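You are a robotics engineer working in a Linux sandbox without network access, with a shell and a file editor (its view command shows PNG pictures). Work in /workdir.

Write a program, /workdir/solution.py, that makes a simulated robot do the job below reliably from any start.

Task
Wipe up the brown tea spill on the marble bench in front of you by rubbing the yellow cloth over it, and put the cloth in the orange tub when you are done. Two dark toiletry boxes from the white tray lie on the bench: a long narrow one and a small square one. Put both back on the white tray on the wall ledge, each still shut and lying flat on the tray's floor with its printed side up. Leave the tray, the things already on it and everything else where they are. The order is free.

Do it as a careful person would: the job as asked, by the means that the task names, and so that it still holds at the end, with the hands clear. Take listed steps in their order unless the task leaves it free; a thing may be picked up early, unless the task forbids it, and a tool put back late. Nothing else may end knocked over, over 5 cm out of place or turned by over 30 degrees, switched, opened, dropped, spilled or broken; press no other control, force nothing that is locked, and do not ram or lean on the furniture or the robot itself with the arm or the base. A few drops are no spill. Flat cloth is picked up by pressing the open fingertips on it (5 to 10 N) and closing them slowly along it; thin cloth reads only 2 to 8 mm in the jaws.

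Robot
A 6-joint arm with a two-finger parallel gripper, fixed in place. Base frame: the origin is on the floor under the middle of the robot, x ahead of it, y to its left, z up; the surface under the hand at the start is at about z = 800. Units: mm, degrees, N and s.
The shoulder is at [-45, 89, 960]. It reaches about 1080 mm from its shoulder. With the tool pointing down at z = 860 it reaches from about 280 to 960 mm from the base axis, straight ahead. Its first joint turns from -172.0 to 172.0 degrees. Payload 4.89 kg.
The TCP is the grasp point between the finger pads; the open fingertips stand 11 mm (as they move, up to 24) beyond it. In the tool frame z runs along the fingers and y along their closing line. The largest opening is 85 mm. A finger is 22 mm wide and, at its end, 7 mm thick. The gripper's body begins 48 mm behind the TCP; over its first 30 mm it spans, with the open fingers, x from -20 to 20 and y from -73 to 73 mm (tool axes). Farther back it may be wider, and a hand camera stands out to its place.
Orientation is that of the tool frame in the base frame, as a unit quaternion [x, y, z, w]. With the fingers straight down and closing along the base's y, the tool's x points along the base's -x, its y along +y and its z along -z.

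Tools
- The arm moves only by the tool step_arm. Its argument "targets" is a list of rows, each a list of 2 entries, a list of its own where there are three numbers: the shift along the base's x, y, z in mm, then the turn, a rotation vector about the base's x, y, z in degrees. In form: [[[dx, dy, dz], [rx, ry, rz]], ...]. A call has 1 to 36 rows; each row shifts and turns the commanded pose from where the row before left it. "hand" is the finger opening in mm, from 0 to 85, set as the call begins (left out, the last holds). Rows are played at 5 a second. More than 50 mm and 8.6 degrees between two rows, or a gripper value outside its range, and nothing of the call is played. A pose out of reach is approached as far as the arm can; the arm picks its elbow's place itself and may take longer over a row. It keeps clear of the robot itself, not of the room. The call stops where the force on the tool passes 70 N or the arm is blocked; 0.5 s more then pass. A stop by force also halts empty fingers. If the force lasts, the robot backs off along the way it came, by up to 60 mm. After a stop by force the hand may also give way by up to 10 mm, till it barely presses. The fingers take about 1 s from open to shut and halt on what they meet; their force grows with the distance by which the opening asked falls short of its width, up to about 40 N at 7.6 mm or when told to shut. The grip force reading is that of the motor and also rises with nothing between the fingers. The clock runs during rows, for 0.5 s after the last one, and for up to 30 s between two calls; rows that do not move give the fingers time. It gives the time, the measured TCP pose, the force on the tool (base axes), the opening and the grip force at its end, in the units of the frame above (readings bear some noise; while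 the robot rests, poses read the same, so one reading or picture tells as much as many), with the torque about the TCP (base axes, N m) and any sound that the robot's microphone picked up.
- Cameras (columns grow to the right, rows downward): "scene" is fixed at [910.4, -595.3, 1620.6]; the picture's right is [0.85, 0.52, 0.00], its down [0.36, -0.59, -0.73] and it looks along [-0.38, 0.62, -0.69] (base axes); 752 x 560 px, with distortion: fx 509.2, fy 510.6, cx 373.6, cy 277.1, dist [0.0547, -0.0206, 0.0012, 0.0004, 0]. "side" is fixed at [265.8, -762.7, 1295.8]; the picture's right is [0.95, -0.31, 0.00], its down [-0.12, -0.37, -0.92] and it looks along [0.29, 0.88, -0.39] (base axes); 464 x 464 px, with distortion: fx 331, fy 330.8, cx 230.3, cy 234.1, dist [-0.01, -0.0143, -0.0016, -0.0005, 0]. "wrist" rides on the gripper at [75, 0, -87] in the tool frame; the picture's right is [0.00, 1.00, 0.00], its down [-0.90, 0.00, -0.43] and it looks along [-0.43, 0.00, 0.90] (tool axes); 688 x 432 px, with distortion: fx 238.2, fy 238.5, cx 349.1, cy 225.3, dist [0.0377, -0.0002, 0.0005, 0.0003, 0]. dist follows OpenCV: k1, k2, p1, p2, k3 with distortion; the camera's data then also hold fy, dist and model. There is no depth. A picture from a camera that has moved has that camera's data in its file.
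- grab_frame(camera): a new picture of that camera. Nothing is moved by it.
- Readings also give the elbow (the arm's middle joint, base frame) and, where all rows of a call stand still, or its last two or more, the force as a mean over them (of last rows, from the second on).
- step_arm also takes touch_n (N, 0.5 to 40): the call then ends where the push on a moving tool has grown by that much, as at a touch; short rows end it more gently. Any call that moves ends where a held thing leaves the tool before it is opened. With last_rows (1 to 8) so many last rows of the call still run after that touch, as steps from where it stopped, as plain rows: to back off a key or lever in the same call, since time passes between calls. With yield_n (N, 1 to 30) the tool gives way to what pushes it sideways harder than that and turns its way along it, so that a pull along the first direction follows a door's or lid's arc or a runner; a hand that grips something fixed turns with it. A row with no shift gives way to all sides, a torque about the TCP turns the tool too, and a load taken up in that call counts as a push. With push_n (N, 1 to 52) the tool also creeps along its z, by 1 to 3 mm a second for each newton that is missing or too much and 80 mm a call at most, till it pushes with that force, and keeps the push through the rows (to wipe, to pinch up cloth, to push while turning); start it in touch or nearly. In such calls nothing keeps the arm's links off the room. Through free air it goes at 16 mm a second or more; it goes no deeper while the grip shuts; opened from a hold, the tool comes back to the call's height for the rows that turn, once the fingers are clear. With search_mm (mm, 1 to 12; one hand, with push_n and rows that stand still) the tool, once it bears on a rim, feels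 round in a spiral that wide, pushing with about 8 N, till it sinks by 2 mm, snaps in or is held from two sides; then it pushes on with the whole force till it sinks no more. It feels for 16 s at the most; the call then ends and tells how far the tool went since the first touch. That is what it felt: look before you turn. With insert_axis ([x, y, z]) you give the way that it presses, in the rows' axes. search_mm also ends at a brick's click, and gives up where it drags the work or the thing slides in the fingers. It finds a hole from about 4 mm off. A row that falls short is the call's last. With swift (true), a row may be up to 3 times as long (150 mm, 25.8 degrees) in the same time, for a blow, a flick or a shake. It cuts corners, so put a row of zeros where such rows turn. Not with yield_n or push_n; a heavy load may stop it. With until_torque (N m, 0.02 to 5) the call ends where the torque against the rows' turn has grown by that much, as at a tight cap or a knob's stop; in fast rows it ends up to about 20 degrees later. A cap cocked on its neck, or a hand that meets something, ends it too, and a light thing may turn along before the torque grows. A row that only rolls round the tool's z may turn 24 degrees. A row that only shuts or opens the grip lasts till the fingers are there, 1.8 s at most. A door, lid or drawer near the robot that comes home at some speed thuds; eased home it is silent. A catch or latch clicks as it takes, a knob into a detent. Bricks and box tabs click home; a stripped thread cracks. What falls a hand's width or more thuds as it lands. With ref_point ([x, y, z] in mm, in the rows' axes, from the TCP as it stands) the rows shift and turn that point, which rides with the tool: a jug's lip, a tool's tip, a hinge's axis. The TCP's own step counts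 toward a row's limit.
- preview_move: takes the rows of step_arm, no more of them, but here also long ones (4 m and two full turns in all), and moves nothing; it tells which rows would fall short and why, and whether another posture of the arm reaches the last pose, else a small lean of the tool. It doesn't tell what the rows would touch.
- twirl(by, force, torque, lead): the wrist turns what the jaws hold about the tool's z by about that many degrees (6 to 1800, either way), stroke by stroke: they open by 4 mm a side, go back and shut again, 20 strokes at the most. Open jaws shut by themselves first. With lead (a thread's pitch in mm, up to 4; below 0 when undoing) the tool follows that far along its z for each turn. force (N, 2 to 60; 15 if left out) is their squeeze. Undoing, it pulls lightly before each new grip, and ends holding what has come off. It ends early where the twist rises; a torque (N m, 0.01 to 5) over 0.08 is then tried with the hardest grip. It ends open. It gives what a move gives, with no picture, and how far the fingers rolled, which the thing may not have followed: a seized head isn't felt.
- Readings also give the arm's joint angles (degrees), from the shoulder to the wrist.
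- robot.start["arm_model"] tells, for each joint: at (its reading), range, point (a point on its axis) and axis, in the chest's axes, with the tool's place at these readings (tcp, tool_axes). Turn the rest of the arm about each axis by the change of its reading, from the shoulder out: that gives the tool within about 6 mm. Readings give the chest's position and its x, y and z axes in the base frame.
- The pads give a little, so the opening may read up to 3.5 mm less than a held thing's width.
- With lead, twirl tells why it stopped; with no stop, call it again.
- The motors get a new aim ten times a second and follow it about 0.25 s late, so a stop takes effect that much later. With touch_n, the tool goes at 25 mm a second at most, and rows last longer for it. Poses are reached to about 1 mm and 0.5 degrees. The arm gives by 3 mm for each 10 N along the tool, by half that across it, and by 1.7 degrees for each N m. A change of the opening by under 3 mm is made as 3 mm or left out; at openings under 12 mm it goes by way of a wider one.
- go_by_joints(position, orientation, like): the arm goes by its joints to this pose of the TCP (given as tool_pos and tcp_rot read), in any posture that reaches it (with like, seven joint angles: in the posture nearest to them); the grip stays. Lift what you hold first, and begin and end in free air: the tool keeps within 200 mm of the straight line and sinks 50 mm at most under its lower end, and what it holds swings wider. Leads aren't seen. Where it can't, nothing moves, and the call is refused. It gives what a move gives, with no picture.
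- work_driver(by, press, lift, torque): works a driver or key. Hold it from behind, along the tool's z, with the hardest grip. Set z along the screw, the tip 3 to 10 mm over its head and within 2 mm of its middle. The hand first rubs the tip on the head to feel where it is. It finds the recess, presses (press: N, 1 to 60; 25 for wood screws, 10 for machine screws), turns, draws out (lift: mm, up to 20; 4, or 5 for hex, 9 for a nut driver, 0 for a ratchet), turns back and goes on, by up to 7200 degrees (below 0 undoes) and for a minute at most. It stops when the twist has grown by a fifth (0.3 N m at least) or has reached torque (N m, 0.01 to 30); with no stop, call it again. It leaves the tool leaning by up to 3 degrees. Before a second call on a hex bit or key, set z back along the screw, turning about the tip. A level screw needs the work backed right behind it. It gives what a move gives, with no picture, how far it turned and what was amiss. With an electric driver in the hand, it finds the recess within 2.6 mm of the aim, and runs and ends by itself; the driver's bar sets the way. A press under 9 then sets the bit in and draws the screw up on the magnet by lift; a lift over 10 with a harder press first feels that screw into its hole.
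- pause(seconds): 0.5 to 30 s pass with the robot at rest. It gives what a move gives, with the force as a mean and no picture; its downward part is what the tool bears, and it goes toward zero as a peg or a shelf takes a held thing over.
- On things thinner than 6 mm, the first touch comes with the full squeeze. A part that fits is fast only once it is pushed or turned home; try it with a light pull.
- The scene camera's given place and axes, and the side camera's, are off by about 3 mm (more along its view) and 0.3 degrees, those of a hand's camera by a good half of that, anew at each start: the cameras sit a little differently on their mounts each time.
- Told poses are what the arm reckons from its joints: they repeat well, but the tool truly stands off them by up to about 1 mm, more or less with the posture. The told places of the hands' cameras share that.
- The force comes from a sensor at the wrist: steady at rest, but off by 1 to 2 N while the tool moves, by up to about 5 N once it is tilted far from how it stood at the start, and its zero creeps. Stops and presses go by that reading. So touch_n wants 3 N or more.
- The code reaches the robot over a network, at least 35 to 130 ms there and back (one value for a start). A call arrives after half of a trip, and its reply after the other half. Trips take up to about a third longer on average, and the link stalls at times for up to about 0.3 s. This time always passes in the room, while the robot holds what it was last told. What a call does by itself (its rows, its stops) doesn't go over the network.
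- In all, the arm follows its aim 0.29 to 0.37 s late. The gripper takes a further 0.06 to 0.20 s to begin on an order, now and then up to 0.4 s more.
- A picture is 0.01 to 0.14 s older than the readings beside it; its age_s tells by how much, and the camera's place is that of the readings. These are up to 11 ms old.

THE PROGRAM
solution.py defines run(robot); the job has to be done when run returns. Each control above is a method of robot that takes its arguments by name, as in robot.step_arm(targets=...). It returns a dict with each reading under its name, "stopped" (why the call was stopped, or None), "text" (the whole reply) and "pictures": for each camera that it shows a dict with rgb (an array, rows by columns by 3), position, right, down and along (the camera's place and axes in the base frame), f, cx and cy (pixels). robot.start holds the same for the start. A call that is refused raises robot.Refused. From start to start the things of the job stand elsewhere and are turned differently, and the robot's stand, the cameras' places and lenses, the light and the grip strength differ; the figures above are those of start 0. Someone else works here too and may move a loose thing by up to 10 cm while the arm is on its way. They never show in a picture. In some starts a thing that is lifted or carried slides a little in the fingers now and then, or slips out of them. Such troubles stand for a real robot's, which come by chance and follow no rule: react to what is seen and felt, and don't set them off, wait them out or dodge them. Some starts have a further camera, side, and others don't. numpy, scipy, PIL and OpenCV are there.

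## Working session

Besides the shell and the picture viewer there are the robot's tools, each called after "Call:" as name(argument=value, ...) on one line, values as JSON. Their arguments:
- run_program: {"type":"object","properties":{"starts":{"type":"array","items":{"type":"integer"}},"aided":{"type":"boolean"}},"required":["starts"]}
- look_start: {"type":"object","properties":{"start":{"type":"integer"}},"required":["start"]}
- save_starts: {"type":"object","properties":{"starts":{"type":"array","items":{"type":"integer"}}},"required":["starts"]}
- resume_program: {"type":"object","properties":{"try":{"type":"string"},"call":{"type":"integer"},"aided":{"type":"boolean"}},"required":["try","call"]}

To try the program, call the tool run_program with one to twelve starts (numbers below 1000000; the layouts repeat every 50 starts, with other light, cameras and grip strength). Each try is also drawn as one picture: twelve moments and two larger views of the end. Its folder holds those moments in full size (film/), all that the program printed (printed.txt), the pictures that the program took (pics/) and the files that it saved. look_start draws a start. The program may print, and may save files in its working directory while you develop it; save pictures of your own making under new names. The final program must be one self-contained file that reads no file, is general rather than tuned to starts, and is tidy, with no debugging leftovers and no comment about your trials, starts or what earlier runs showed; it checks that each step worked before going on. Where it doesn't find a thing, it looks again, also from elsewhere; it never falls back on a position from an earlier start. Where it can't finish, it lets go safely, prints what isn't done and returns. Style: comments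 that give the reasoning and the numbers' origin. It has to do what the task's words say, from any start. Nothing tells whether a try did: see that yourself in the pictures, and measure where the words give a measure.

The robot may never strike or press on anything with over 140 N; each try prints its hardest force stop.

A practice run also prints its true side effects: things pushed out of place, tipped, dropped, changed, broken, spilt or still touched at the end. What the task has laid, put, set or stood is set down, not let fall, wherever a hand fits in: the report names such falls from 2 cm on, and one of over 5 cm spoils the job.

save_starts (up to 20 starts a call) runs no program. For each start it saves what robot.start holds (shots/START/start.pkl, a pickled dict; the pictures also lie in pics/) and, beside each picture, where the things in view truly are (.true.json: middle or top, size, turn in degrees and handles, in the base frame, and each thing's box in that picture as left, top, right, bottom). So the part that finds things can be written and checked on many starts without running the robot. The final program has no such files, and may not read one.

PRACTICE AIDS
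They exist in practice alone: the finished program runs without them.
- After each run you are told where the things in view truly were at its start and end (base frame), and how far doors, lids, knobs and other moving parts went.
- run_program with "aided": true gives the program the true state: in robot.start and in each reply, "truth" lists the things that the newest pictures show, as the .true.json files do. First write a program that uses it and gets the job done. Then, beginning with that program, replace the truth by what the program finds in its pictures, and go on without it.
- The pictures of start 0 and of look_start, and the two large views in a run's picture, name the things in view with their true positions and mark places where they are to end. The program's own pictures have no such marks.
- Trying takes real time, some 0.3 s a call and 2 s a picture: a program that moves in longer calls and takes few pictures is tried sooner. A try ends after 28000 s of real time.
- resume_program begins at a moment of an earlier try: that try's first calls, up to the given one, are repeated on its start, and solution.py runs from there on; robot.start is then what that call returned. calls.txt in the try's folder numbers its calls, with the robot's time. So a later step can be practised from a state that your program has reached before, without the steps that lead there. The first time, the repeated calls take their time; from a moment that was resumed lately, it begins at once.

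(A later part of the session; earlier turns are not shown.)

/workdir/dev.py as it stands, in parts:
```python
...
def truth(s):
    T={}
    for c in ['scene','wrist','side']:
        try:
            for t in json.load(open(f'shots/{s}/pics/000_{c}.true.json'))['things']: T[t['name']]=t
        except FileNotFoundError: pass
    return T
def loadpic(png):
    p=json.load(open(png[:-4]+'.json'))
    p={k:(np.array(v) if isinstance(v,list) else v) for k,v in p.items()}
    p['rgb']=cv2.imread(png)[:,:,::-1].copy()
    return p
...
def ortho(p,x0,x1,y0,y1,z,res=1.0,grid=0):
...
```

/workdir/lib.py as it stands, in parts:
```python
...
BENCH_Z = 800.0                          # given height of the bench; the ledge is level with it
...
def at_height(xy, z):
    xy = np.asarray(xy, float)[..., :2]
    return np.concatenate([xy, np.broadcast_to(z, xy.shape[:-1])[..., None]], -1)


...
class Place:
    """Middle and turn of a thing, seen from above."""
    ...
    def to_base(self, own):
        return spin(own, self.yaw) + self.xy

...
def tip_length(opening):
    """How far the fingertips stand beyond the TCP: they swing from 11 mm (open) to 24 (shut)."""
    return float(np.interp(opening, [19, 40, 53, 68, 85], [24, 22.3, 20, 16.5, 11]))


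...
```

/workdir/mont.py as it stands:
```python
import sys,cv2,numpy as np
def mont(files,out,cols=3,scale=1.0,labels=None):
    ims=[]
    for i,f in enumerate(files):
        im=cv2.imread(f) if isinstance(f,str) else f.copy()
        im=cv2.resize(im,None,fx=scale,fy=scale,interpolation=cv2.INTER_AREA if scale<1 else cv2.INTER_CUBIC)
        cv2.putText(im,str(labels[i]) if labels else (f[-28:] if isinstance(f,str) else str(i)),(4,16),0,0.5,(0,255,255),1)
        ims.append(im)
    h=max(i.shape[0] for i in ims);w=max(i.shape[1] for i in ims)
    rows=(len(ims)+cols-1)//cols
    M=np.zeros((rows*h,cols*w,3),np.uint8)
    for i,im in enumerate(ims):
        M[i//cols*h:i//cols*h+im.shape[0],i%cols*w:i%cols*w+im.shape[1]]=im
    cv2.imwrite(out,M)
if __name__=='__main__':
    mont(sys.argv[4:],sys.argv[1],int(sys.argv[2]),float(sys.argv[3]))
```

Call:
run_program(starts=[0,4,5,7], aided=true)

```text
start 0: the program ran to its end; ended at 193 s after 115 calls; force stops 0; side effects: soap box broken; picture: runs/004_start0/film.png
truly, at the start (base frame, mm): microfibre cloth middle [325.0, 452.0, 811.0], its own corners [[240.0, 482.0, 803.0], [247.0, 464.0, 806.0], [234.0, 453.0, 804.0], [242.0, 478.0, 821.0]], 30% lying open; cleaning tub middle [644.0, 491.0, 841.0], turned -47.0 degrees; soap box middle [520.0, -110.0, 808.0], turned -90.0 degrees; amenity tray middle [936.0, 13.0, 808.0], turned 0.0 degrees; dental kit box middle [380.0, -150.0, 810.0], turned -90.0 degrees; spray trigger middle [583.0, 637.0, 998.0], turned to -0.0 degrees (shut 0.0, open 20.0); spray cleaner middle [584.0, 605.0, 927.0], turned 90.0 degrees; toilet cloth middle [523.0, 309.0, 812.0], its own corners [[476.0, 366.0, 803.0], [471.0, 357.0, 808.0], [455.0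, 349.0, 810.0], [474.0, 366.0, 820.0]], 28% lying open
truly, at the end (base frame, mm): microfibre cloth middle [682.0, 452.0, 831.0], its own corners [[642.0, 439.0, 808.0], [642.0, 435.0, 813.0], [605.0, 450.0, 808.0], [614.0, 470.0, 812.0]], 21% lying open; cleaning tub middle [644.0, 491.0, 841.0], turned -47.0 degrees; soap box middle [984.0, 36.0, 811.0], turned -9.0 degrees; amenity tray middle [936.0, 13.0, 808.0], turned 0.0 degrees; dental kit box middle [918.0, -24.0, 813.0], turned -8.0 degrees; dental kit box flap middle [823.0, -11.0, 813.0], turned to 0.0 degrees (shut 0.0, open 88.0); shampoo miniature middle [821.0, 58.0, 813.0], turned 0.0 degrees; lid middle [821.0, 80.0, 813.0], turned 0.0 degrees; shower cap box flap middle [889.0, 66.0, 811.0], turned to 0.0 degrees (shut 0.0, open 88.0); shower cap box middle [916.0, 63.0, 811.0], turned -5.0 degrees; lid middle [640.0, -180.0, 849.0], turned -90.0 degrees; soap box flap middle [957.0, 40.0, 811.0], turned to 0.0 degrees (shut 0.0, open 88.0); bath gel miniature middle [640.0, -180.0, 827.0], turned -90.0 degrees; lid middle [635.0, -220.0, 849.0], turned -90.0 degrees; glass cloth middle [595.0, 3.0, 811.0], its own corners [[534.0, 64.0, 803.0], [530.0, 53.0, 808.0], [516.0, 44.0, 811.0], [537.0, 65.0, 818.0]], 28% lying open; lotion miniature middle [635.0, -220.0, 827.0], turned -90.0 degrees
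truly, parts that move: spray trigger turns from 0 (shut) to 20 (open) degrees: -0 at the start, -0 to -0 on the way, -0 at the end; soap box flap turns from 0 (shut) to 88 (open) degrees: 0 at the start, 0 to 0 on the way, 0 at the end; dental kit box flap turns from 0 (shut) to 88 (open) degrees: 0 at the start, 0 to 0 on the way, 0 at the end; toilet lid turns from 0 (shut) to 54 (open) degrees: -0 at the start, -0 to -0 on the way, -0 at the end; toilet seat turns from 0 (shut) to 54 (open) degrees: -0 at the start, -0 to -0 on the way, -0 at the end; basin tap lever turns from 0 (shut) to 25 (open) degrees: -0 at the start, -0 to -0 on the way, -0 at the end; tap collar turns from -45 (shut) to 45 (open) degrees: -0 at the start, -0 to -0 on the way, -0 at the end; shower cap box flap turns from 0 (shut) to 88 (open) degrees: 0 at the start, 0 to 0 on the way, 0 at the end
, 807.0] [652.0, -261.0, 807.0] None None
   MOVED lid [635.0, -220.0, 849.0] [821.0, 80.0, 813.0] 0.0 90
   MOVED lid [821.0, 80.0, 813.0] [640.0, -180.0, 849.0] -90.0 0
   MOVED lid [640.0, -180.0, 849.0] [635.0, -220.0, 849.0] -90.0 0
   MOVED lid [635.0, -220.0, 849.0] [821.0, 80.0, 813.0] 0.0 90
   MOVED lid [821.0, 80.0, 813.0] [640.0, -180.0, 849.0] -90.0 0
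   MOVED lid [640.0, -180.0, 849.0] [635.0, -220.0, 849.0] -90.0 0
   MOVED lid [635.0, -220.0, 849.0] [821.0, 80.0, 813.0] 0.0 90
   MOVED lid [821.0, 80.0, 813.0] [640.0, -180.0, 849.0] -90.0 0
   MOVED lid [640.0, -180.0, 849.0] [635.0, -220.0, 849.0] -90.0 0
soap box in hand [ 1.4 -1.   4.8] 1 -2.4 49.2
   MOVED lid [635.0, -220.0, 849.0] [821.0, 80.0, 813.0] 0.0 90
   MOVED lid [821.0, 80.0, 813.0] [640.0, -180.0, 849.0] -90.0 0
   MOVED lid [640.0, -180.0, 849.0] [635.0, -220.0, 849.0] -90.0 0
   MOVED lid [635.0, -220.0, 849.0] [821.0, 80.0, 813.0] 0.0 90
   MOVED lid [821.0, 80.0, 813.0] [640.0, -180.0, 849.0] -90.0 0
   MOVED lid [640.0, -180.0, 849.0] [635.0, -220.0, 849.0] -90.0 0
touch at 4.5 [ 0.  -0.7  1.1]
   MOVED lid [635.0, -220.0, 849.0] [821.0, 80.0, 813.0] 0.0 90
   MOVED lid [821.0, 80.0, 813.0] [640.0, -180.0, 849.0] -90.0 0
   MOVED lid [640.0, -180.0, 849.0] [635.0, -220.0, 849.0] -90.0 0
   MOVED lid [635.0, -220.0, 849.0] [821.0, 80.0, 813.0] 0.0 90
   MOVED lid [821.0, 80.0, 813.0] [640.0, -180.0, 849.0] -90.0 0
   MOVED lid [640.0, -180.0, 849.0] [635.0, -220.0, 849.0] -90.0 0
   MOVED lid [635.0, -220.0, 849.0] [821.0, 80.0, 813.0] 0.0 90
   MOVED lid [821.0, 80.0, 813.0] [640.0, -180.0, 849.0] -90.0 0
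   MOVED lid [640.0, -180.0, 849.0] [635.0, -220.0, 849.0] -90.0 0
   MOVED lid [635.0, -220.0, 849.0] [821.0, 80.0, 813.0] 0.0 90
   MOVED lid [821.0, 80.0, 813.0] [640.0, -180.0, 849.0] -90.0 0
soap box laid [ 0. -1.  0.] 0 -1.5
   MOVED lid [640.0, -180.0, 849.0] [821.0, 80.0, 813.0] 0.0 90
   MOVED lid [821.0, 80.0, 813.0] [640.0, -180.0, 849.0] -90.0 0
   MOVED lid [640.0, -180.0, 849.0] [821.0, 80.0, 813.0] 0.0 90
   MOVED lid [821.0, 80.0, 813.0] [640.0, -180.0, 849.0] -90.0 0
   MOVED lid [640.0, -180.0, 849.0] [821.0, 80.0, 813.0] 0.0 90
   MOVED lid [821.0, 80.0, 813.0] [640.0, -180.0, 849.0] -90.0 0
   MOVED lid [640.0, -180.0, 849.0] [635.0, -220.0, 849.0] -90.0 0
   MOVED lid [635.0, -220.0, 849.0] [821.0, 80.0, 813.0] 0.0 90
   MOVED lid [821.0, 80.0, 813.0] [640.0, -180.0, 849.0] -90.0 0
   MOVED lid [640.0, -180.0, 849.0] [635.0, -220.0, 849.0] -90.0 0

start 4: the program ran to its end; ended at 177 s after 115 calls; force stops 0; side effects: none; picture: runs/004_start4/film.png
truly, at the start (base frame, mm): microfibre cloth middle [325.0, 402.0, 811.0], its own corners [[240.0, 432.0, 803.0], [247.0, 414.0, 806.0], [234.0, 403.0, 804.0], [242.0, 428.0, 821.0]], 30% lying open; cleaning tub middle [644.0, 441.0, 841.0], turned -47.0 degrees; soap box middle [520.0, -160.0, 808.0], turned -90.0 degrees; amenity tray middle [962.0, -136.0, 808.0], turned 60.0 degrees; dental kit box middle [380.0, -200.0, 810.0], turned -90.0 degrees; tumbler middle [545.0, -280.0, 846.0], turned -90.0 degrees; measuring jug middle [576.0, -380.0, 873.0], turned 180.0 degrees; lid middle [635.0, -270.0, 849.0], turned -90.0 degrees; lid middle [640.0, -230.0, 849.0], turned -90.0 degrees; soap wrapper middle [584.0, -219.0, 807.0], its own corners [[555.0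, -194.0, 800.0], [554.0, -243.0, 800.0], [614.0, -244.0, 800.0], [615.0, -196.0, 800.0]], 70% lying open; lotion miniature middle [635.0, -270.0, 827.0], turned -90.0 degrees; bath gel miniature middle [640.0, -230.0, 827.0], turned -90.0 degrees; soap wrapper middle [652.0, -311.0, 807.0], its own corners [[630.0, -343.0, 800.0], [679.0, -339.0, 800.0], [673.0, -279.0, 800.0], [625.0, -283.0, 800.0]], 69% lying open; glass cloth middle [595.0, -47.0, 811.0], its own corners [[534.0, 14.0, 803.0], [530.0, 3.0, 808.0], [516.0, -6.0, 811.0], [537.0, 15.0, 818.0]], 28% lying open
truly, at the end (base frame, mm): microfibre cloth middle [673.0, 408.0, 827.0], its own corners [[648.0, 398.0, 808.0], [606.0, 420.0, 811.0], [594.0, 408.0, 811.0], [604.0, 432.0, 831.0]], 23% lying open; cleaning tub middle [644.0, 441.0, 841.0], turned -47.0 degrees; soap box middle [968.0, -70.0, 811.0], turned -37.0 degrees; amenity tray middle [962.0, -136.0, 808.0], turned 60.0 degrees; dental kit box middle [983.0, -147.0, 813.0], turned 45.0 degrees; lid middle [846.0, -203.0, 813.0], turned 60.0 degrees; shampoo miniature middle [866.0, -214.0, 813.0], turned 60.0 degrees; dental kit box flap middle [915.0, -215.0, 813.0], turned to 0.0 degrees (shut 0.0, open 88.0); shower cap box flap middle [893.0, -151.0, 811.0], turned to 0.0 degrees (shut 0.0, open 88.0); shower cap box middle [908.0, -129.0, 811.0], turned 55.0 degrees; lid middle [640.0, -230.0, 849.0], turned -90.0 degrees; lid middle [635.0, -270.0, 849.0], turned -90.0 degrees; bath gel miniature middle [640.0, -230.0, 827.0], turned -90.0 degrees; soap box flap middle [946.0, -54.0, 811.0], turned to 0.0 degrees (shut 0.0, open 88.0); lotion miniature middle [635.0, -270.0, 827.0], turned -90.0 degrees; soap wrapper middle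 [652.0, -311.0, 807.0], its own corners [[630.0, -343.0, 800.0], [679.0, -339.0, 800.0], [673.0, -279.0, 800.0], [625.0, -283.0, 800.0]], 69% lying open
truly, parts that move: dental kit box flap turns from 0 (shut) to 88 (open) degrees: 0 at the start, 0 to 0 on the way, 0 at the end; soap box flap turns from 0 (shut) to 88 (open) degrees: 0 at the start, 0 to 0 on the way, 0 at the end; spray trigger turns from 0 (shut) to 20 (open) degrees: -0 at the start, -0 to -0 on the way, -0 at the end; basin tap lever turns from 0 (shut) to 25 (open) degrees: -0 at the start, -0 to -0 on the way, -0 at the end; tap collar turns from -45 (shut) to 45 (open) degrees: -0 at the start, -0 to -0 on the way, -0 at the end; shower cap box flap turns from 0 (shut) to 88 (open) degrees: 0 at the start, 0 to 0 on the way, 0 at the end
0, -203.0, 813.0] [640.0, -230.0, 849.0] -90.0 0
   MOVED lid [640.0, -230.0, 849.0] [635.0, -270.0, 849.0] -90.0 0
   MOVED lid [635.0, -270.0, 849.0] [846.0, -203.0, 813.0] 60.0 90
   MOVED lid [846.0, -203.0, 813.0] [640.0, -230.0, 849.0] -90.0 0
   MOVED lid [640.0, -230.0, 849.0] [635.0, -270.0, 849.0] -90.0 0
   MOVED lid [635.0, -270.0, 849.0] [846.0, -203.0, 813.0] 60.0 90
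   MOVED lid [846.0, -203.0, 813.0] [640.0, -230.0, 849.0] -90.0 0
   MOVED lid [640.0, -230.0, 849.0] [635.0, -270.0, 849.0] -90.0 0
soap box in hand [0.7 0.  0.4] 1 0.4 52.4
   MOVED lid [635.0, -270.0, 849.0] [846.0, -203.0, 813.0] 60.0 90
   MOVED lid [846.0, -203.0, 813.0] [640.0, -230.0, 849.0] -90.0 0
   MOVED lid [640.0, -230.0, 849.0] [635.0, -270.0, 849.0] -90.0 0
   MOVED lid [635.0, -270.0, 849.0] [846.0, -203.0, 813.0] 60.0 90
   MOVED lid [846.0, -203.0, 813.0] [640.0, -230.0, 849.0] -90.0 0
touch at 0.6 [ 0.  -0.3  0.6]
   MOVED lid [640.0, -230.0, 849.0] [846.0, -203.0, 813.0] 60.0 90
   MOVED lid [846.0, -203.0, 813.0] [640.0, -230.0, 849.0] -90.0 0
   MOVED lid [640.0, -230.0, 849.0] [846.0, -203.0, 813.0] 60.0 90
   MOVED lid [846.0, -203.0, 813.0] [640.0, -230.0, 849.0] -90.0 0
   MOVED lid [640.0, -230.0, 849.0] [635.0, -270.0, 849.0] -90.0 0
   MOVED lid [635.0, -270.0, 849.0] [846.0, -203.0, 813.0] 60.0 90
   MOVED lid [846.0, -203.0, 813.0] [640.0, -230.0, 849.0] -90.0 0
   MOVED lid [640.0, -230.0, 849.0] [635.0, -270.0, 849.0] -90.0 0
   MOVED lid [635.0, -270.0, 849.0] [846.0, -203.0, 813.0] 60.0 90
   MOVED lid [846.0, -203.0, 813.0] [640.0, -230.0, 849.0] -90.0 0
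   MOVED lid [640.0, -230.0, 849.0] [635.0, -270.0, 849.0] -90.0 0
soap box laid [0.2 0.  0. ] 0 0.5
   MOVED lid [635.0, -270.0, 849.0] [846.0, -203.0, 813.0] 60.0 90
   MOVED lid [846.0, -203.0, 813.0] [640.0, -230.0, 849.0] -90.0 0
   MOVED lid [640.0, -230.0, 849.0] [635.0, -270.0, 849.0] -90.0 0
   MOVED lid [635.0, -270.0, 849.0] [846.0, -203.0, 813.0] 60.0 90
   MOVED lid [846.0, -203.0, 813.0] [640.0, -230.0, 849.0] -90.0 0
   MOVED lid [640.0, -230.0, 849.0] [635.0, -270.0, 849.0] -90.0 0
   MOVED lid [635.0, -270.0, 849.0] [846.0, -203.0, 813.0] 60.0 90
   MOVED lid [846.0, -203.0, 813.0] [640.0, -230.0, 849.0] -90.0 0
   MOVED lid [640.0, -230.0, 849.0] [635.0, -270.0, 849.0] -90.0 0
   MOVED lid [635.0, -270.0, 849.0] [846.0, -203.0, 813.0] 60.0 90
   MOVED lid [846.0, -203.0, 813.0] [640.0, -230.0, 849.0] -90.0 0
   MOVED lid [640.0, -230.0, 849.0] [635.0, -270.0, 849.0] -90.0 0

start 5: the program ran to its end; ended at 193 s after 115 calls; force stops 0; side effects: none; picture: runs/004_start5/film.png
truly, at the start (base frame, mm): microfibre cloth middle [375.0, 452.0, 811.0], its own corners [[290.0, 481.0, 803.0], [297.0, 464.0, 806.0], [284.0, 453.0, 804.0], [292.0, 478.0, 821.0]], 30% lying open; cleaning tub middle [694.0, 491.0, 841.0], turned -47.0 degrees; soap box middle [570.0, -110.0, 808.0], turned -90.0 degrees; amenity tray middle [1033.0, -29.0, 808.0], turned -92.0 degrees; dental kit box middle [430.0, -150.0, 810.0], turned -90.0 degrees; toilet cloth middle [573.0, 309.0, 812.0], its own corners [[526.0, 366.0, 803.0], [521.0, 357.0, 808.0], [505.0, 349.0, 810.0], [524.0, 366.0, 820.0]], 28% lying open; basin plug middle [590.0, 215.0, 813.0], turned -90.0 degrees; spray trigger middle [633.0, 637.0, 998.0], turned to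 -0.0 degrees (shut 0.0, open 20.0); nail brush middle [595.0, 130.0, 817.0], turned -96.0 degrees; spray cleaner middle [634.0, 605.0, 927.0], turned 90.0 degrees; sponge middle [680.0, 145.0, 816.0]
truly, at the end (base frame, mm): microfibre cloth middle [731.0, 451.0, 831.0], its own corners [[694.0, 436.0, 808.0], [694.0, 436.0, 814.0], [655.0, 449.0, 808.0], [665.0, 467.0, 810.0]], 21% lying open; cleaning tub middle [694.0, 491.0, 841.0], turned -47.0 degrees; soap box middle [1059.0, -91.0, 811.0], turned -100.0 degrees; amenity tray middle [1033.0, -29.0, 808.0], turned -92.0 degrees; dental kit box middle [1000.0, -17.0, 813.0], turned 88.0 degrees; soap box flap middle [1064.0, -65.0, 811.0], turned to 0.0 degrees (shut 0.0, open 88.0); lid middle [690.0, -180.0, 849.0], turned -90.0 degrees; shower cap box middle [1084.0, -10.0, 811.0], turned -97.0 degrees; shower cap box flap middle [1087.0, 17.0, 811.0], turned to 0.0 degrees (shut 0.0, open 88.0); bath gel miniature middle [690.0, -180.0, 827.0], turned -90.0 degrees; lid middle [685.0, -220.0, 849.0], turned -90.0 degrees; lotion miniature middle [685.0, -220.0, 827.0], turned -90.0 degrees; shampoo miniature middle [1081.0, 85.0, 813.0], turned -92.0 degrees; soap wrapper middle [702.0, -261.0, 807.0], its own corners [[680.0, -293.0, 800.0], [729.0, -289.0, 800.0], [723.0, -229.0, 800.0], [675.0, -233.0, 800.0]], 69% lying open; lid middle [1103.0, 84.0, 813.0], turned -92.0 degrees; glass cloth middle [645.0, 3.0, 811.0], its own corners [[584.0, 64.0, 803.0], [580.0, 53.0, 808.0], [566.0, 44.0, 811.0], [587.0, 65.0, 818.0]], 28% lying open
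truly, parts that move: spray trigger turns from 0 (shut) to 20 (open) degrees: -0 at the start, -0 to -0 on the way, -0 at the end; dental kit box flap turns from 0 (shut) to 88 (open) degrees: 0 at the start, 0 to 0 on the way, 0 at the end; soap box flap turns from 0 (shut) to 88 (open) degrees: 0 at the start, -0.1 to 0 on the way, 0 at the end; toilet lid turns from 0 (shut) to 54 (open) degrees: -0 at the start, -0 to -0 on the way, -0 at the end; basin tap lever turns from 0 (shut) to 25 (open) degrees: -0 at the start, -0 to -0 on the way, -0 at the end; shower cap box flap turns from 0 (shut) to 88 (open) degrees: 0 at the start, 0 to 0 on the way, 0 at the end; fan switch turns from -9 (shut) to 9 (open) degrees: -9 at the start, -9 to -9 on the way, -9 at the end; light switch turns from -9 (shut) to 9 (open) degrees: 9 at the start, 9 to 9 on the way, 9 at the end
 849.0] [685.0, -220.0, 849.0] -90.0 0
   MOVED soap wrapper [634.0, -169.0, 807.0] [702.0, -261.0, 807.0] None None
   MOVED lid [685.0, -220.0, 849.0] [690.0, -180.0, 849.0] -90.0 0
   MOVED lid [690.0, -180.0, 849.0] [685.0, -220.0, 849.0] -90.0 0
   MOVED lid [685.0, -220.0, 849.0] [1103.0, 84.0, 813.0] -92.0 90
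   MOVED lid [1103.0, 84.0, 813.0] [690.0, -180.0, 849.0] -90.0 0
   MOVED lid [690.0, -180.0, 849.0] [685.0, -220.0, 849.0] -90.0 0
   MOVED lid [685.0, -220.0, 849.0] [1103.0, 84.0, 813.0] -92.0 90
   MOVED lid [1103.0, 84.0, 813.0] [690.0, -180.0, 849.0] -90.0 0
   MOVED lid [690.0, -180.0, 849.0] [685.0, -220.0, 849.0] -90.0 0
soap box in hand [-0.2 -1.1  0. ] 0 -0.5 53.6
   MOVED lid [685.0, -220.0, 849.0] [1103.0, 84.0, 813.0] -92.0 90
   MOVED lid [1103.0, 84.0, 813.0] [690.0, -180.0, 849.0] -90.0 0
   MOVED lid [690.0, -180.0, 849.0] [685.0, -220.0, 849.0] -90.0 0
   MOVED lid [685.0, -220.0, 849.0] [1103.0, 84.0, 813.0] -92.0 90
   MOVED lid [1103.0, 84.0, 813.0] [690.0, -180.0, 849.0] -90.0 0
   MOVED lid [690.0, -180.0, 849.0] [685.0, -220.0, 849.0] -90.0 0
touch at -0.1 [ 0.7 -0.8  0.6]
   MOVED lid [685.0, -220.0, 849.0] [1103.0, 84.0, 813.0] -92.0 90
   MOVED lid [1103.0, 84.0, 813.0] [690.0, -180.0, 849.0] -90.0 0
   MOVED lid [690.0, -180.0, 849.0] [685.0, -220.0, 849.0] -90.0 0
   MOVED lid [685.0, -220.0, 849.0] [1103.0, 84.0, 813.0] -92.0 90
   MOVED lid [1103.0, 84.0, 813.0] [690.0, -180.0, 849.0] -90.0 0
   MOVED lid [690.0, -180.0, 849.0] [685.0, -220.0, 849.0] -90.0 0
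   MOVED lid [685.0, -220.0, 849.0] [690.0, -180.0, 849.0] -90.0 0
   MOVED lid [690.0, -180.0, 849.0] [685.0, -220.0, 849.0] -90.0 0
   MOVED lid [685.0, -220.0, 849.0] [1103.0, 84.0, 813.0] -92.0 90
   MOVED lid [1103.0, 84.0, 813.0] [690.0, -180.0, 849.0] -90.0 0
   MOVED lid [690.0, -180.0, 849.0] [685.0, -220.0, 849.0] -90.0 0
   MOVED lid [685.0, -220.0, 849.0] [1103.0, 84.0, 813.0] -92.0 90
soap box laid [ 0.1 -1.1  0. ] 0 -0.5
   MOVED lid [1103.0, 84.0, 813.0] [690.0, -180.0, 849.0] -90.0 0
   MOVED lid [690.0, -180.0, 849.0] [1103.0, 84.0, 813.0] -92.0 90
   MOVED lid [1103.0, 84.0, 813.0] [690.0, -180.0, 849.0] -90.0 0
   MOVED lid [690.0, -180.0, 849.0] [685.0, -220.0, 849.0] -90.0 0
   MOVED lid [685.0, -220.0, 849.0] [1103.0, 84.0, 813.0] -92.0 90
   MOVED lid [1103.0, 84.0, 813.0] [690.0, -180.0, 849.0] -90.0 0
   MOVED lid [690.0, -180.0, 849.0] [685.0, -220.0, 849.0] -90.0 0
   MOVED lid [685.0, -220.0, 849.0] [1103.0, 84.0, 813.0] -92.0 90

start 7: the program ran to its end; ended at 179 s after 115 calls; force stops 0; side effects: none; picture: runs/004_start7/film.png
truly, at the start (base frame, mm): microfibre cloth middle [325.0, 402.0, 811.0], its own corners [[240.0, 432.0, 803.0], [247.0, 414.0, 806.0], [234.0, 403.0, 804.0], [242.0, 428.0, 821.0]], 30% lying open; cleaning tub middle [644.0, 441.0, 841.0], turned -47.0 degrees; soap box middle [520.0, -160.0, 808.0], turned -90.0 degrees; amenity tray middle [961.0, 16.0, 808.0], turned 68.0 degrees; dental kit box middle [380.0, -200.0, 810.0], turned -90.0 degrees; toilet cloth middle [523.0, 259.0, 812.0], its own corners [[476.0, 316.0, 803.0], [471.0, 307.0, 808.0], [455.0, 299.0, 810.0], [474.0, 316.0, 820.0]], 28% lying open; basin plug middle [540.0, 165.0, 813.0], turned -90.0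 degrees; spray trigger middle [583.0, 587.0, 998.0], turned to -0.0 degrees (shut 0.0, open 20.0); nail brush middle [545.0, 80.0, 817.0], turned -96.0 degrees; spray cleaner middle [584.0, 555.0, 927.0], turned 90.0 degrees; sponge middle [630.0, 95.0, 816.0]
truly, at the end (base frame, mm): microfibre cloth middle [680.0, 403.0, 832.0], its own corners [[642.0, 391.0, 808.0], [645.0, 384.0, 813.0], [608.0, 398.0, 808.0], [615.0, 417.0, 811.0]], 20% lying open; cleaning tub middle [644.0, 441.0, 841.0], turned -47.0 degrees; soap box middle [957.0, 83.0, 811.0], turned -29.0 degrees; amenity tray middle [961.0, 16.0, 808.0], turned 68.0 degrees; dental kit box middle [982.0, 2.0, 813.0], turned 60.0 degrees; lid middle [856.0, -66.0, 813.0], turned 68.0 degrees; shampoo miniature middle [877.0, -75.0, 813.0], turned 68.0 degrees; shower cap box flap middle [894.0, -8.0, 811.0], turned to 0.0 degrees (shut 0.0, open 88.0); dental kit box flap middle [934.0, -81.0, 813.0], turned to 0.0 degrees (shut 0.0, open 88.0); shower cap box middle [906.0, 16.0, 811.0], turned 63.0 degrees; soap box flap middle [933.0, 96.0, 811.0], turned to 0.0 degrees (shut 0.0, open 88.0); lid middle [640.0, -230.0, 849.0], turned -90.0 degrees; glass cloth middle [595.0, -47.0, 811.0], its own corners [[534.0, 14.0, 803.0], [530.0, 3.0, 808.0], [516.0, -6.0, 811.0], [537.0, 15.0, 818.0]], 28% lying open; sponge middle [630.0, 95.0, 816.0]; bath gel miniature middle [640.0, -230.0, 827.0], turned -90.0 degrees; lid middle [635.0, -270.0, 849.0], turned -90.0 degrees
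truly, parts that move: spray trigger turns from 0 (shut) to 20 (open) degrees: -0 at the start, -0 to -0 on the way, -0 at the end; soap box flap turns from 0 (shut) to 88 (open) degrees: 0 at the start, 0 to 0 on the way, 0 at the end; dental kit box flap turns from 0 (shut) to 88 (open) degrees: 0 at the start, 0 to 0 on the way, 0 at the end; basin tap lever turns from 0 (shut) to 25 (open) degrees: -0 at the start, -0 to -0 on the way, -0 at the end; tap collar turns from -45 (shut) to 45 (open) degrees: -0 at the start, -0 to -0 on the way, -0 at the end; shower cap box flap turns from 0 (shut) to 88 (open) degrees: 0 at the start, 0 to 0 on the way, 0 at the end; fan switch turns from -9 (shut) to 9 (open) degrees: -9 at the start, -9 to -9 on the way, -9 at the end; light switch turns from -9 (shut) to 9 (open) degrees: 9 at the start, 9 to 9 on the way, 9 at the end
-270.0, 849.0] -90.0 0
   MOVED soap wrapper [584.0, -219.0, 807.0] [652.0, -311.0, 807.0] None None
   MOVED soap wrapper [652.0, -311.0, 807.0] [584.0, -219.0, 807.0] None None
   MOVED lid [635.0, -270.0, 849.0] [640.0, -230.0, 849.0] -90.0 0
   MOVED lid [640.0, -230.0, 849.0] [635.0, -270.0, 849.0] -90.0 0
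   MOVED soap wrapper [584.0, -219.0, 807.0] [652.0, -311.0, 807.0] None None
   MOVED soap wrapper [652.0, -311.0, 807.0] [584.0, -219.0, 807.0] None None
   MOVED lid [635.0, -270.0, 849.0] [640.0, -230.0, 849.0] -90.0 0
   MOVED lid [640.0, -230.0, 849.0] [635.0, -270.0, 849.0] -90.0 0
   MOVED soap wrapper [584.0, -219.0, 807.0] [652.0, -311.0, 807.0] None None
   MOVED soap wrapper [652.0, -311.0, 807.0] [584.0, -219.0, 807.0] None None
   MOVED lid [635.0, -270.0, 849.0] [640.0, -230.0, 849.0] -90.0 0
   MOVED lid [640.0, -230.0, 849.0] [635.0, -270.0, 849.0] -90.0 0
   MOVED soap wrapper [584.0, -219.0, 807.0] [652.0, -311.0, 807.0] None None
   MOVED soap wrapper [652.0, -311.0, 807.0] [584.0, -219.0, 807.0] None None
   MOVED lid [635.0, -270.0, 849.0] [640.0, -230.0, 849.0] -90.0 0
   MOVED lid [640.0, -230.0, 849.0] [635.0, -270.0, 849.0] -90.0 0
   MOVED soap wrapper [584.0, -219.0, 807.0] [652.0, -311.0, 807.0] None None
soap box in hand [0.6 0.  0.1] 0 0.1 52.8
   MOVED lid [635.0, -270.0, 849.0] [640.0, -230.0, 849.0] -90.0 0
   MOVED soap wrapper [652.0, -311.0, 807.0] [584.0, -219.0, 807.0] None None
   MOVED lid [640.0, -230.0, 849.0] [635.0, -270.0, 849.0] -90.0 0
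   MOVED soap wrapper [584.0, -219.0, 807.0] [652.0, -311.0, 807.0] None None
   MOVED lid [635.0, -270.0, 849.0] [856.0, -66.0, 813.0] 68.0 90
   MOVED lid [856.0, -66.0, 813.0] [640.0, -230.0, 849.0] -90.0 0
   MOVED lid [640.0, -230.0, 849.0] [856.0, -66.0, 813.0] 68.0 90
soap box in hand [ 1.  -0.3  0.6] 1 -0.1 52.8
touch at 0.3 [-0.1 -0.5  0.6]
   MOVED lid [856.0, -66.0, 813.0] [640.0, -230.0, 849.0] -90.0 0
   MOVED lid [640.0, -230.0, 849.0] [856.0, -66.0, 813.0] 68.0 90
   MOVED lid [856.0, -66.0, 813.0] [640.0, -230.0, 849.0] -90.0 0
soap box laid [-0.5  0.9  0. ] 0 0.5
   MOVED lid [640.0, -230.0, 849.0] [856.0, -66.0, 813.0] 68.0 90
   MOVED lid [856.0, -66.0, 813.0] [640.0, -230.0, 849.0] -90.0 0
   MOVED lid [640.0, -230.0, 849.0] [635.0, -270.0, 849.0] -90.0 0
   MOVED lid [635.0, -270.0, 849.0] [856.0, -66.0, 813.0] 68.0 90
   MOVED lid [856.0, -66.0, 813.0] [640.0, -230.0, 849.0] -90.0 0
   MOVED lid [640.0, -230.0, 849.0] [635.0, -270.0, 849.0] -90.0 0
```

```bash
cd /workdir; for s in 0 4 5 7; do echo == $s; grep -vE "MOVED (lid|soap wr)" runs/004_start$s/printed.txt | cut -c1-150; grep -E -B1 -A1 "hand': (np.float64\()?(22|44)" runs/004_start$s/log.txt | sed 's/np.float64//; s/None None//' | cut -c1-130; done; python3 - <<'E'
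from dev import *
from mont import mont
import glob
ims=[]
for s in (0,4):
    fs=sorted(glob.glob(f'runs/004_start{s}/pics/*wrist.png'))
    c=np.array(truth(s)['microfibre cloth']['centre'])+[-5,-250,0]
    o=[ortho(loadpic(fs[i]),c[0]-100,c[0]+110,c[1]-110,c[1]+110,800,0.8) for i in (4,7,8,9)]
    for im in o:
        m=np.median(im.reshape(-1,3),0); ims.append(np.clip((im/m-1)*300+128,0,255).astype(np.uint8))
mont(ims,'v/a.png',4)
E
```

```text
== 0
cloth [682.0, 452.0, 831.0]
Laying(place=Place(xy=array([-18., -36.]), yaw=np.float64(-7.5)), lean=np.float64(0.0), roll=np.float64(0.0))
dental kit box in hand [-0.3  0.1  0.1] 0 0.1 27.4
dental kit box in hand [-0.  -1.   0.3] 0 0.2 27.4
touch at -0.0 [-0.4  0.1  0.2]
dental kit box laid [ 0. -1.  0.] 0 -0.5
Laying(place=Place(xy=array([48., 24.]), yaw=np.float64(-7.5)), lean=np.float64(10.0), roll=np.float64(0.0))
soap box in hand [ 0.6 -0.7  3.8] 1 -2.2 49.2
soap box in hand [ 1.4 -1.   4.8] 1 -2.4 49.2
touch at 4.5 [ 0.  -0.7  1.1]
soap box laid [ 0. -1.  0.] 0 -1.5
1 {'touch_n': 5} -> 133.9 [380.3, -150.0, 825.5] [-0.2, 0.0, 0.5] 52.5 0.1 
4 {'hand': (22.0)} -> 136.6 [380.3, -150.0, 825.7] [-0.1, 0.1, 0.2] 27.4 22.7 
4 {} -> 138.1 [379.9, -149.7, 886.2] [-0.4, 0.1, -0.3] 27.4 21.9 
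--
1 {'touch_n': 5} -> 171.1 [519.8, -106.6, 824.7] [-0.3, 0.6, 1.0] 74.4 0.1 
4 {'hand': (44.5)} -> 173.2 [519.9, -106.6, 824.9] [-0.2, 0.1, 0.7] 52.9 39.0 
3 {} -> 175.2 [519.8, -106.5, 884.5] [-0.3, 0.1, -0.2] 49.2 19.5 
== 4
cloth [673.0, 408.0, 827.0]
Laying(place=Place(xy=array([  0., -24.]), yaw=np.float64(-15.0)), lean=np.float64(20.0), roll=np.float64(0.0))
dental kit box in hand [-0.9  0.2 -0.1] 0 -0.1 28.9
dental kit box in hand [-1.9  0.2 -0.3] 0 -0.2 28.9
touch at -0.4 [ 0.  -0.5  1.1]
dental kit box laid [0.2 1.  0. ] 0 0.0
Laying(place=Place(xy=array([60., 28.]), yaw=np.float64(-97.5)), lean=np.float64(10.0), roll=np.float64(0.0))
soap box in hand [0.1 0.3 0.1] 0 0.3 52.7
soap box in hand [0.7 0.  0.4] 1 0.4 52.4
touch at 0.6 [ 0.  -0.3  0.6]
soap box laid [0.2 0.  0. ] 0 0.5
1 {'touch_n': 5} -> 115.4 [380.1, -192.1, 828.0] [0.1, -0.2, 0.3] 52.4 0.0 
4 {'hand': (22.0)} -> 117.5 [380.3, -191.8, 828.2] [-0.1, -0.4, 0.2] 28.9 22.5 
4 {} -> 119.0 [379.7, -192.3, 888.1] [0.1, -0.2, -0.8] 28.9 22.1 
--
1 {'touch_n': 5} -> 154.2 [519.8, -156.7, 824.7] [-0.2, 0.1, 0.3] 74.8 0.0 
4 {'hand': (44.5)} -> 157.1 [519.8, -156.5, 825.0] [-0.4, -0.2, 1.0] 52.7 27.0 
3 {} -> 158.4 [519.8, -156.5, 884.8] [0.0, 0.0, -0.3] 52.7 26.5 
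== 5
cloth [731.0, 451.0, 831.0]
Laying(place=Place(xy=array([-12., -36.]), yaw=np.float64(-180.0)), lean=np.float64(0.0), roll=np.float64(-14.0))
dental kit box in hand [ 0.4 -0.2  0.3] 0 -0.2 28.0
dental kit box in hand [ 1.3 -0.5  1.9] 14 -0.2 28.0
touch at 5.7 [ 0.4 -0.1  0. ]
dental kit box laid [ 2.6 -1.2  0. ] 0 0.0
Laying(place=Place(xy=array([60., 28.]), yaw=np.float64(82.5)), lean=np.float64(30.0), roll=np.float64(0.0))
soap box in hand [-0.3 -1.7  0. ] 0 0.2 53.6
soap box in hand [-0.2 -1.1  0. ] 0 -0.5 53.6
touch at -0.1 [ 0.7 -0.8  0.6]
soap box laid [ 0.1 -1.1  0. ] 0 -0.5
1 {'touch_n': 5} -> 130.8 [430.1, -150.2, 825.7] [-0.2, -0.1, 0.1] 52.4 0.1 
4 {'hand': (22.0)} -> 133.6 [430.1, -150.2, 825.9] [0.0, -0.3, 0.1] 28.0 17.6 
4 {} -> 135.2 [430.2, -150.3, 886.4] [0.4, -0.2, -0.7] 28.0 17.7 
--
1 {'touch_n': 5} -> 171.3 [560.4, -109.6, 825.8] [0.0, -0.6, -0.1] 75.2 0.0 
4 {'hand': (44.5)} -> 173.5 [560.3, -109.7, 826.0] [0.1, -0.5, 0.2] 53.6 31.2 
3 {} -> 174.9 [559.7, -110.3, 885.8] [0.9, 0.1, -1.1] 53.6 31.2 
== 7
cloth [680.0, 403.0, 832.0]
Laying(place=Place(xy=array([ -6., -24.]), yaw=np.float64(-7.5)), lean=np.float64(20.0), roll=np.float64(0.0))
dental kit box in hand [-0.7 -0.4  0.4] 0 -0.3 26.7
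dental kit box in hand [0.7 0.4 1.4] 1 0.1 26.7
touch at 1.1 [ 0.2 -0.3  0.7]
dental kit box laid [1.  0.6 0. ] 0 -0.5
Laying(place=Place(xy=array([60., 28.]), yaw=np.float64(-97.5)), lean=np.float64(10.0), roll=np.float64(0.0))
soap box in hand [0.6 0.  0.1] 0 0.1 52.8
soap box in hand [ 1.  -0.3  0.6] 1 -0.1 52.8
touch at 0.3 [-0.1 -0.5  0.6]
soap box laid [-0.5  0.9  0. ] 0 0.5
1 {'touch_n': 5} -> 117.3 [379.4, -191.8, 829.1] [0.0, -0.6, -0.3] 51.9 0.0 
4 {'hand': (22.0)} -> 120.1 [380.5, -192.0, 829.6] [0.1, -0.7, -0.3] 26.7 19.5 
3 {} -> 121.4 [379.3, -192.2, 887.6] [-0.2, 0.2, -0.7] 26.7 19.1 
--
1 {'touch_n': 5} -> 156.9 [519.8, -157.8, 824.4] [0.4, -0.4, 0.0] 74.4 0.2 
4 {'hand': (44.5)} -> 159.0 [520.1, -157.5, 824.7] [0.0, -0.2, 0.1] 52.8 34.3 
4 {} -> 160.5 [520.1, -156.1, 884.9] [0.7, 0.2, -0.8] 52.8 33.9 
```

View /workdir/v/a.png

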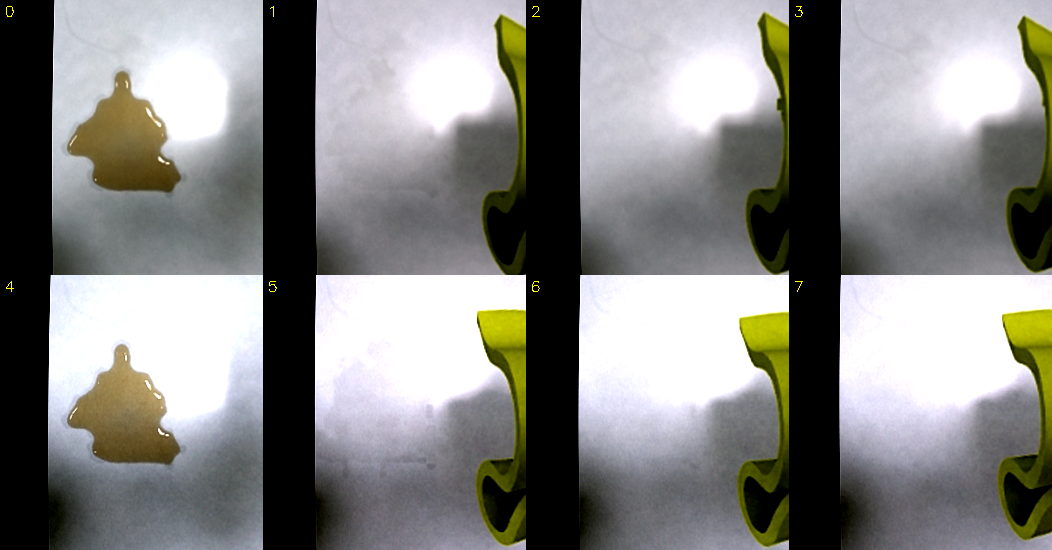

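```bash
cd /workdir; cat > src/20_view.py <<'E'
# ------------------------------------------------------------------------------ pictures

class Grid:
    """Square cells on the ground plan; arrays over it are indexed [x, y]."""

    def __init__(self, low, high, cell):
        self.low, self.cell = np.asarray(low, float), cell
        ranges = [np.arange(a, b, cell) for a, b in zip(low, high)]
        self.xy = np.stack(np.meshgrid(*ranges, indexing='ij'), -1)

    def read(self, array, xy):
        index = np.moveaxis((np.asarray(xy)[..., :2] - self.low) / self.cell, -1, 0)
        return ndimage.map_coordinates(array, index, order=1, mode='nearest')

    def blobs(self, mask, least_area):
        """Masks of the connected patches, largest first."""
        labels, _ = ndimage.label(mask)
        areas = np.bincount(labels.ravel())[1:] * self.cell ** 2
        return [labels == i + 1 for i in np.argsort(-areas) if areas[i] >= least_area]

    def rectangle(self, mask):
        """Place and size of the smallest rectangle round a patch; own x is the long side."""
        middle, (a, b), yaw = cv2.minAreaRect(self.xy[mask].astype(np.float32))
        return Place(np.array(middle), yaw + 90 * (a < b)), np.array([max(a, b), min(a, b)])


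def around(xy, reach, cell):
    return Grid(np.asarray(xy)[:2] - reach, np.asarray(xy)[:2] + reach, cell)


def work_area(cell):
    """Everything ahead of the robot that it can reach."""
    return Grid((150, -650), (1200, 900), cell)


def corners(size):
    return np.array(list(itertools.product((-.5, .5), repeat=3))) * size


class View:
    """A picture with its camera. Colours are relative to the marble, which is (1, 1, 1).

    That takes out exposure and colour cast, which differ from picture to picture.
    """

    def __init__(self, picture, arm=None):
        self.camera = picture
        self.position = np.array(picture['position'], float)
        self.axes = np.array([picture[k] for k in ('right', 'down', 'along')], float)
        raw = np.asarray(picture['rgb'], np.float32)
        self.usable = np.zeros(raw.shape[:2], np.uint8)
        self.usable[2:-2, 2:-2] = 1
        if arm is not None:
            self._hide_hand(arm)
        self.rgb = raw / self._marble_colour(raw)
        self.light = self.rgb.mean(-1)
        red, green, blue = np.moveaxis(np.log(cv2.GaussianBlur(self.rgb, (0, 0), .8) + .03), -1, 0)
        self.red, self.yellow = red - green, green - blue      # tints, as log ratios

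    def _marble_colour(self, raw):
        """Marble is what most of the bright, nearly grey part of the work area consists of."""
        colours, seen = self.read(raw, at_height(Grid((250, -350), (1100, 650), 10).xy, BENCH_Z))
        colours = colours[seen] if seen.sum() > 50 else raw[::8, ::8].reshape(-1, 3)
        grey = colours[colours.min(-1) >= .65 * colours.max(-1)]
        grey = grey if len(grey) > 20 else colours
        return np.maximum(np.median(grey[grey.sum(-1) >= np.percentile(grey.sum(-1), 45)], 0), 1)

    def _hide_hand(self, arm):
        half, tip = arm.opening / 2, tip_length(arm.opening)
        knuckle = [(20, 10, -62), (20, 75, -62)]
        link = [(14, half - 1, tip - 38), (19, half - 2, tip - 46), (15, half + 26, tip - 36)]
        pad = [(12, half - 1, tip + 1), (12, half + 8, tip + 1),
               (12, half - 1, tip - 40), (12, half + 13, tip - 40)]
        palm = [(20, 0, -47), (20, 25, -47), (38, 0, -85), (38, 40, -85)]
        for part, side in itertools.product((pad, link + knuckle, palm), (-1, 1)):
            points = np.vstack([np.array(part) * (face, side, 1) for face in (-1, 1)])
            self.hide(arm.pos + points @ arm.axes.T)

    def hide(self, points):
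        """Marks what lies behind the hull of these points as not seen."""
        pixels = self.project(points)
        pixels = pixels[(pixels > -1e4).all(-1)]
        if len(pixels) > 2:
            hull = cv2.convexHull(pixels.round().astype(np.int32))
            cv2.fillConvexPoly(self.usable, hull, 0)
            cv2.polylines(self.usable, [hull], True, 0, 7)

    def project(self, points):
        """Pixels of base-frame points; far off the picture for those behind the camera."""
        x, y, z = np.moveaxis((points - self.position) @ self.axes.T, -1, 0)
        ahead = z > np.hypot(x, y) / 4
        x, y = (np.where(ahead, v, 0) / np.where(ahead, z, 1) for v in (x, y))
        k1, k2, p1, p2, k3 = self.camera.get('dist', np.zeros(5))
        # The lens formula holds only inside the picture, and may fold back beyond its corners.
        r = np.minimum(x * x + y * y, 1.1 * (self.camera['cx'] ** 2 + self.camera['cy'] ** 2)
                       / self.camera['f'] ** 2)
        gain = 1 + r * (k1 + r * (k2 + r * k3))
        u = x * gain + 2 * p1 * x * y + p2 * (r + 2 * x * x)
        v = y * gain + 2 * p2 * x * y + p1 * (r + 2 * y * y)
        pixels = np.stack([self.camera['cx'] + self.camera['f'] * u,
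                           self.camera['cy'] + self.camera.get('fy', self.camera['f']) * v], -1)
        return np.where(ahead[..., None], pixels, -2e4)

    def read_pixels(self, image, pixels):
        """The image's values at these pixels, and which of them are really seen."""
        flat = pixels.reshape(-1, 2).astype(np.float32)
        sheet = np.resize(flat, (len(flat) // 512 + 1, 512, 2))        # remap wants a 2-D map
        values, seen = (
            cv2.remap(source, sheet, None, how).reshape(-1, *source.shape[2:])[:len(flat)]
            .reshape(pixels.shape[:-1] + source.shape[2:])
            for source, how in ((np.asarray(image, np.float32), cv2.INTER_LINEAR),
                                (self.usable, cv2.INTER_NEAREST)))
        return values, seen > 0

    def read(self, image, points):
        return self.read_pixels(image, self.project(points))


def vote(views, test, points):
    """Per point: the share of the views that see it in which test holds, and their number."""
    yes = count = 0
    for view in views:
        value, seen = view.read(test(view), points)
        yes, count = yes + value * seen, count + seen
    return yes / np.maximum(count, 1), count


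E
cat src/*.py > lib.py
cat >> dev.py <<'E'
class FakeArm:
    def __init__(s,p,w=85):
        C=np.array([p['right'],p['down'],p['along']]).T
        M=np.array([[0,1,0],[-.9025,0,-.4307],[-.4307,0,.9025]]).T
        s.axes=C@M.T;s.pos=p['position']-s.axes@[75,0,-87];s.opening=w
def view(png,w=85):
    import lib
    p=loadpic(png);return lib.View(p,FakeArm(p,w) if 'wrist' in png else None)
def show(v,mask=True):
    im=np.clip(v.rgb[:,:,::-1]*170,0,255).astype(np.uint8).copy()
    if mask: im[v.usable==0,2]=np.maximum(im[v.usable==0,2],110)
    return im
E
python3 - <<'E'
from dev import *
import lib,glob
from mont import mont
fs=sorted(glob.glob('runs/004_start5/pics/*wrist.png'))
sel=[(1,85),(2,85),(12,85),(14,85),(17,52),(18,28),(19,28),(26,75),(28,53.6)]
mont([show(view(fs[i],w)) for i,w in sel],'v/a.png',3,0.8,[i for i,w in sel])
np.set_printoptions(precision=2,suppress=True)
S={}
for s in range(30):
    T=truth(s);c=np.array(T['microfibre cloth']['centre']);tr=T['amenity tray'];tp=lib.Place(np.array(tr['centre'][:2]),tr['yaw'])
    vs=[view(f'shots/{s}/pics/000_{k}.png') for k in ('scene','wrist')]
    if s in (0,4,5,7): vs+=[view(f) for f in sorted(glob.glob(f'runs/004_start{s}/pics/*wrist.png'))[1:5]]
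    for n,P in dict(cloth=c,tea=c+[-5,-250,-11],brush=c+[220,-322,23],marble=c+[30,-400,-11],ledge=c+[600,-190,-11],tub=c+[340,20,0],red=c+[198,-143,10],tray=lib.at_height(tp.to_base([60,-10]),803),soap=c+[177,-580,5],dental=c+[55,-602,9]).items():
        for v in vs:
            a,ok=v.read(np.dstack([v.light,v.red,v.yellow]),P+np.random.randn(30,3)*[3,3,0])
            if ok.all(): S.setdefault(n,[]).append(np.median(a,0))
for n,a in S.items(): print(n,len(a),*[np.percentile(np.array(a)[:,k],[3,15,50,85,97]) for k in range(3)])
E
```

```text
cloth 57 [0.46 0.66 0.72 0.75 0.79] [-0.03 -0.02 -0.02 -0.01 -0.01] [3.14 3.42 3.52 3.6  3.62]
tea 68 [0.6  0.65 0.72 0.78 0.83] [0.06 0.07 0.07 0.08 0.08] [0.17 0.2  0.21 0.23 0.24]
brush 71 [0.58 0.72 0.75 0.78 0.81] [0.23 0.24 0.25 0.25 0.26] [0.34 0.35 0.36 0.38 0.4 ]
marble 73 [0.65 0.87 1.04 1.14 1.19] [-0.01 -0.    0.    0.01  0.01] [-0.01 -0.    0.    0.02  0.05]
ledge 36 [0.94 0.96 0.99 1.01 1.02] [-0.   -0.    0.    0.    0.01] [-0.    0.    0.01  0.01  0.02]
tub 66 [0.42 0.43 0.45 0.48 0.55] [0.44 0.53 0.58 0.61 0.62] [0.14 0.21 0.26 0.28 0.29]
red 72 [0.41 0.44 0.45 0.47 0.48] [1.38 1.41 1.43 1.46 1.48] [-0.17 -0.17 -0.16 -0.14 -0.13]
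tray 43 [0.98 1.   1.03 1.05 1.1 ] [-0.03 -0.02 -0.02 -0.01 -0.01] [-0.05 -0.05 -0.04 -0.04 -0.03]
soap 70 [0.13 0.14 0.18 0.3  0.67] [-0.04 -0.01  0.    0.02  0.03] [-0.33 -0.23 -0.15 -0.06 -0.02]
dental 64 [0.09 0.11 0.15 0.29 0.6 ] [0.02 0.03 0.05 0.09 0.1 ] [-0.04 -0.02  0.01  0.08  0.14]
```

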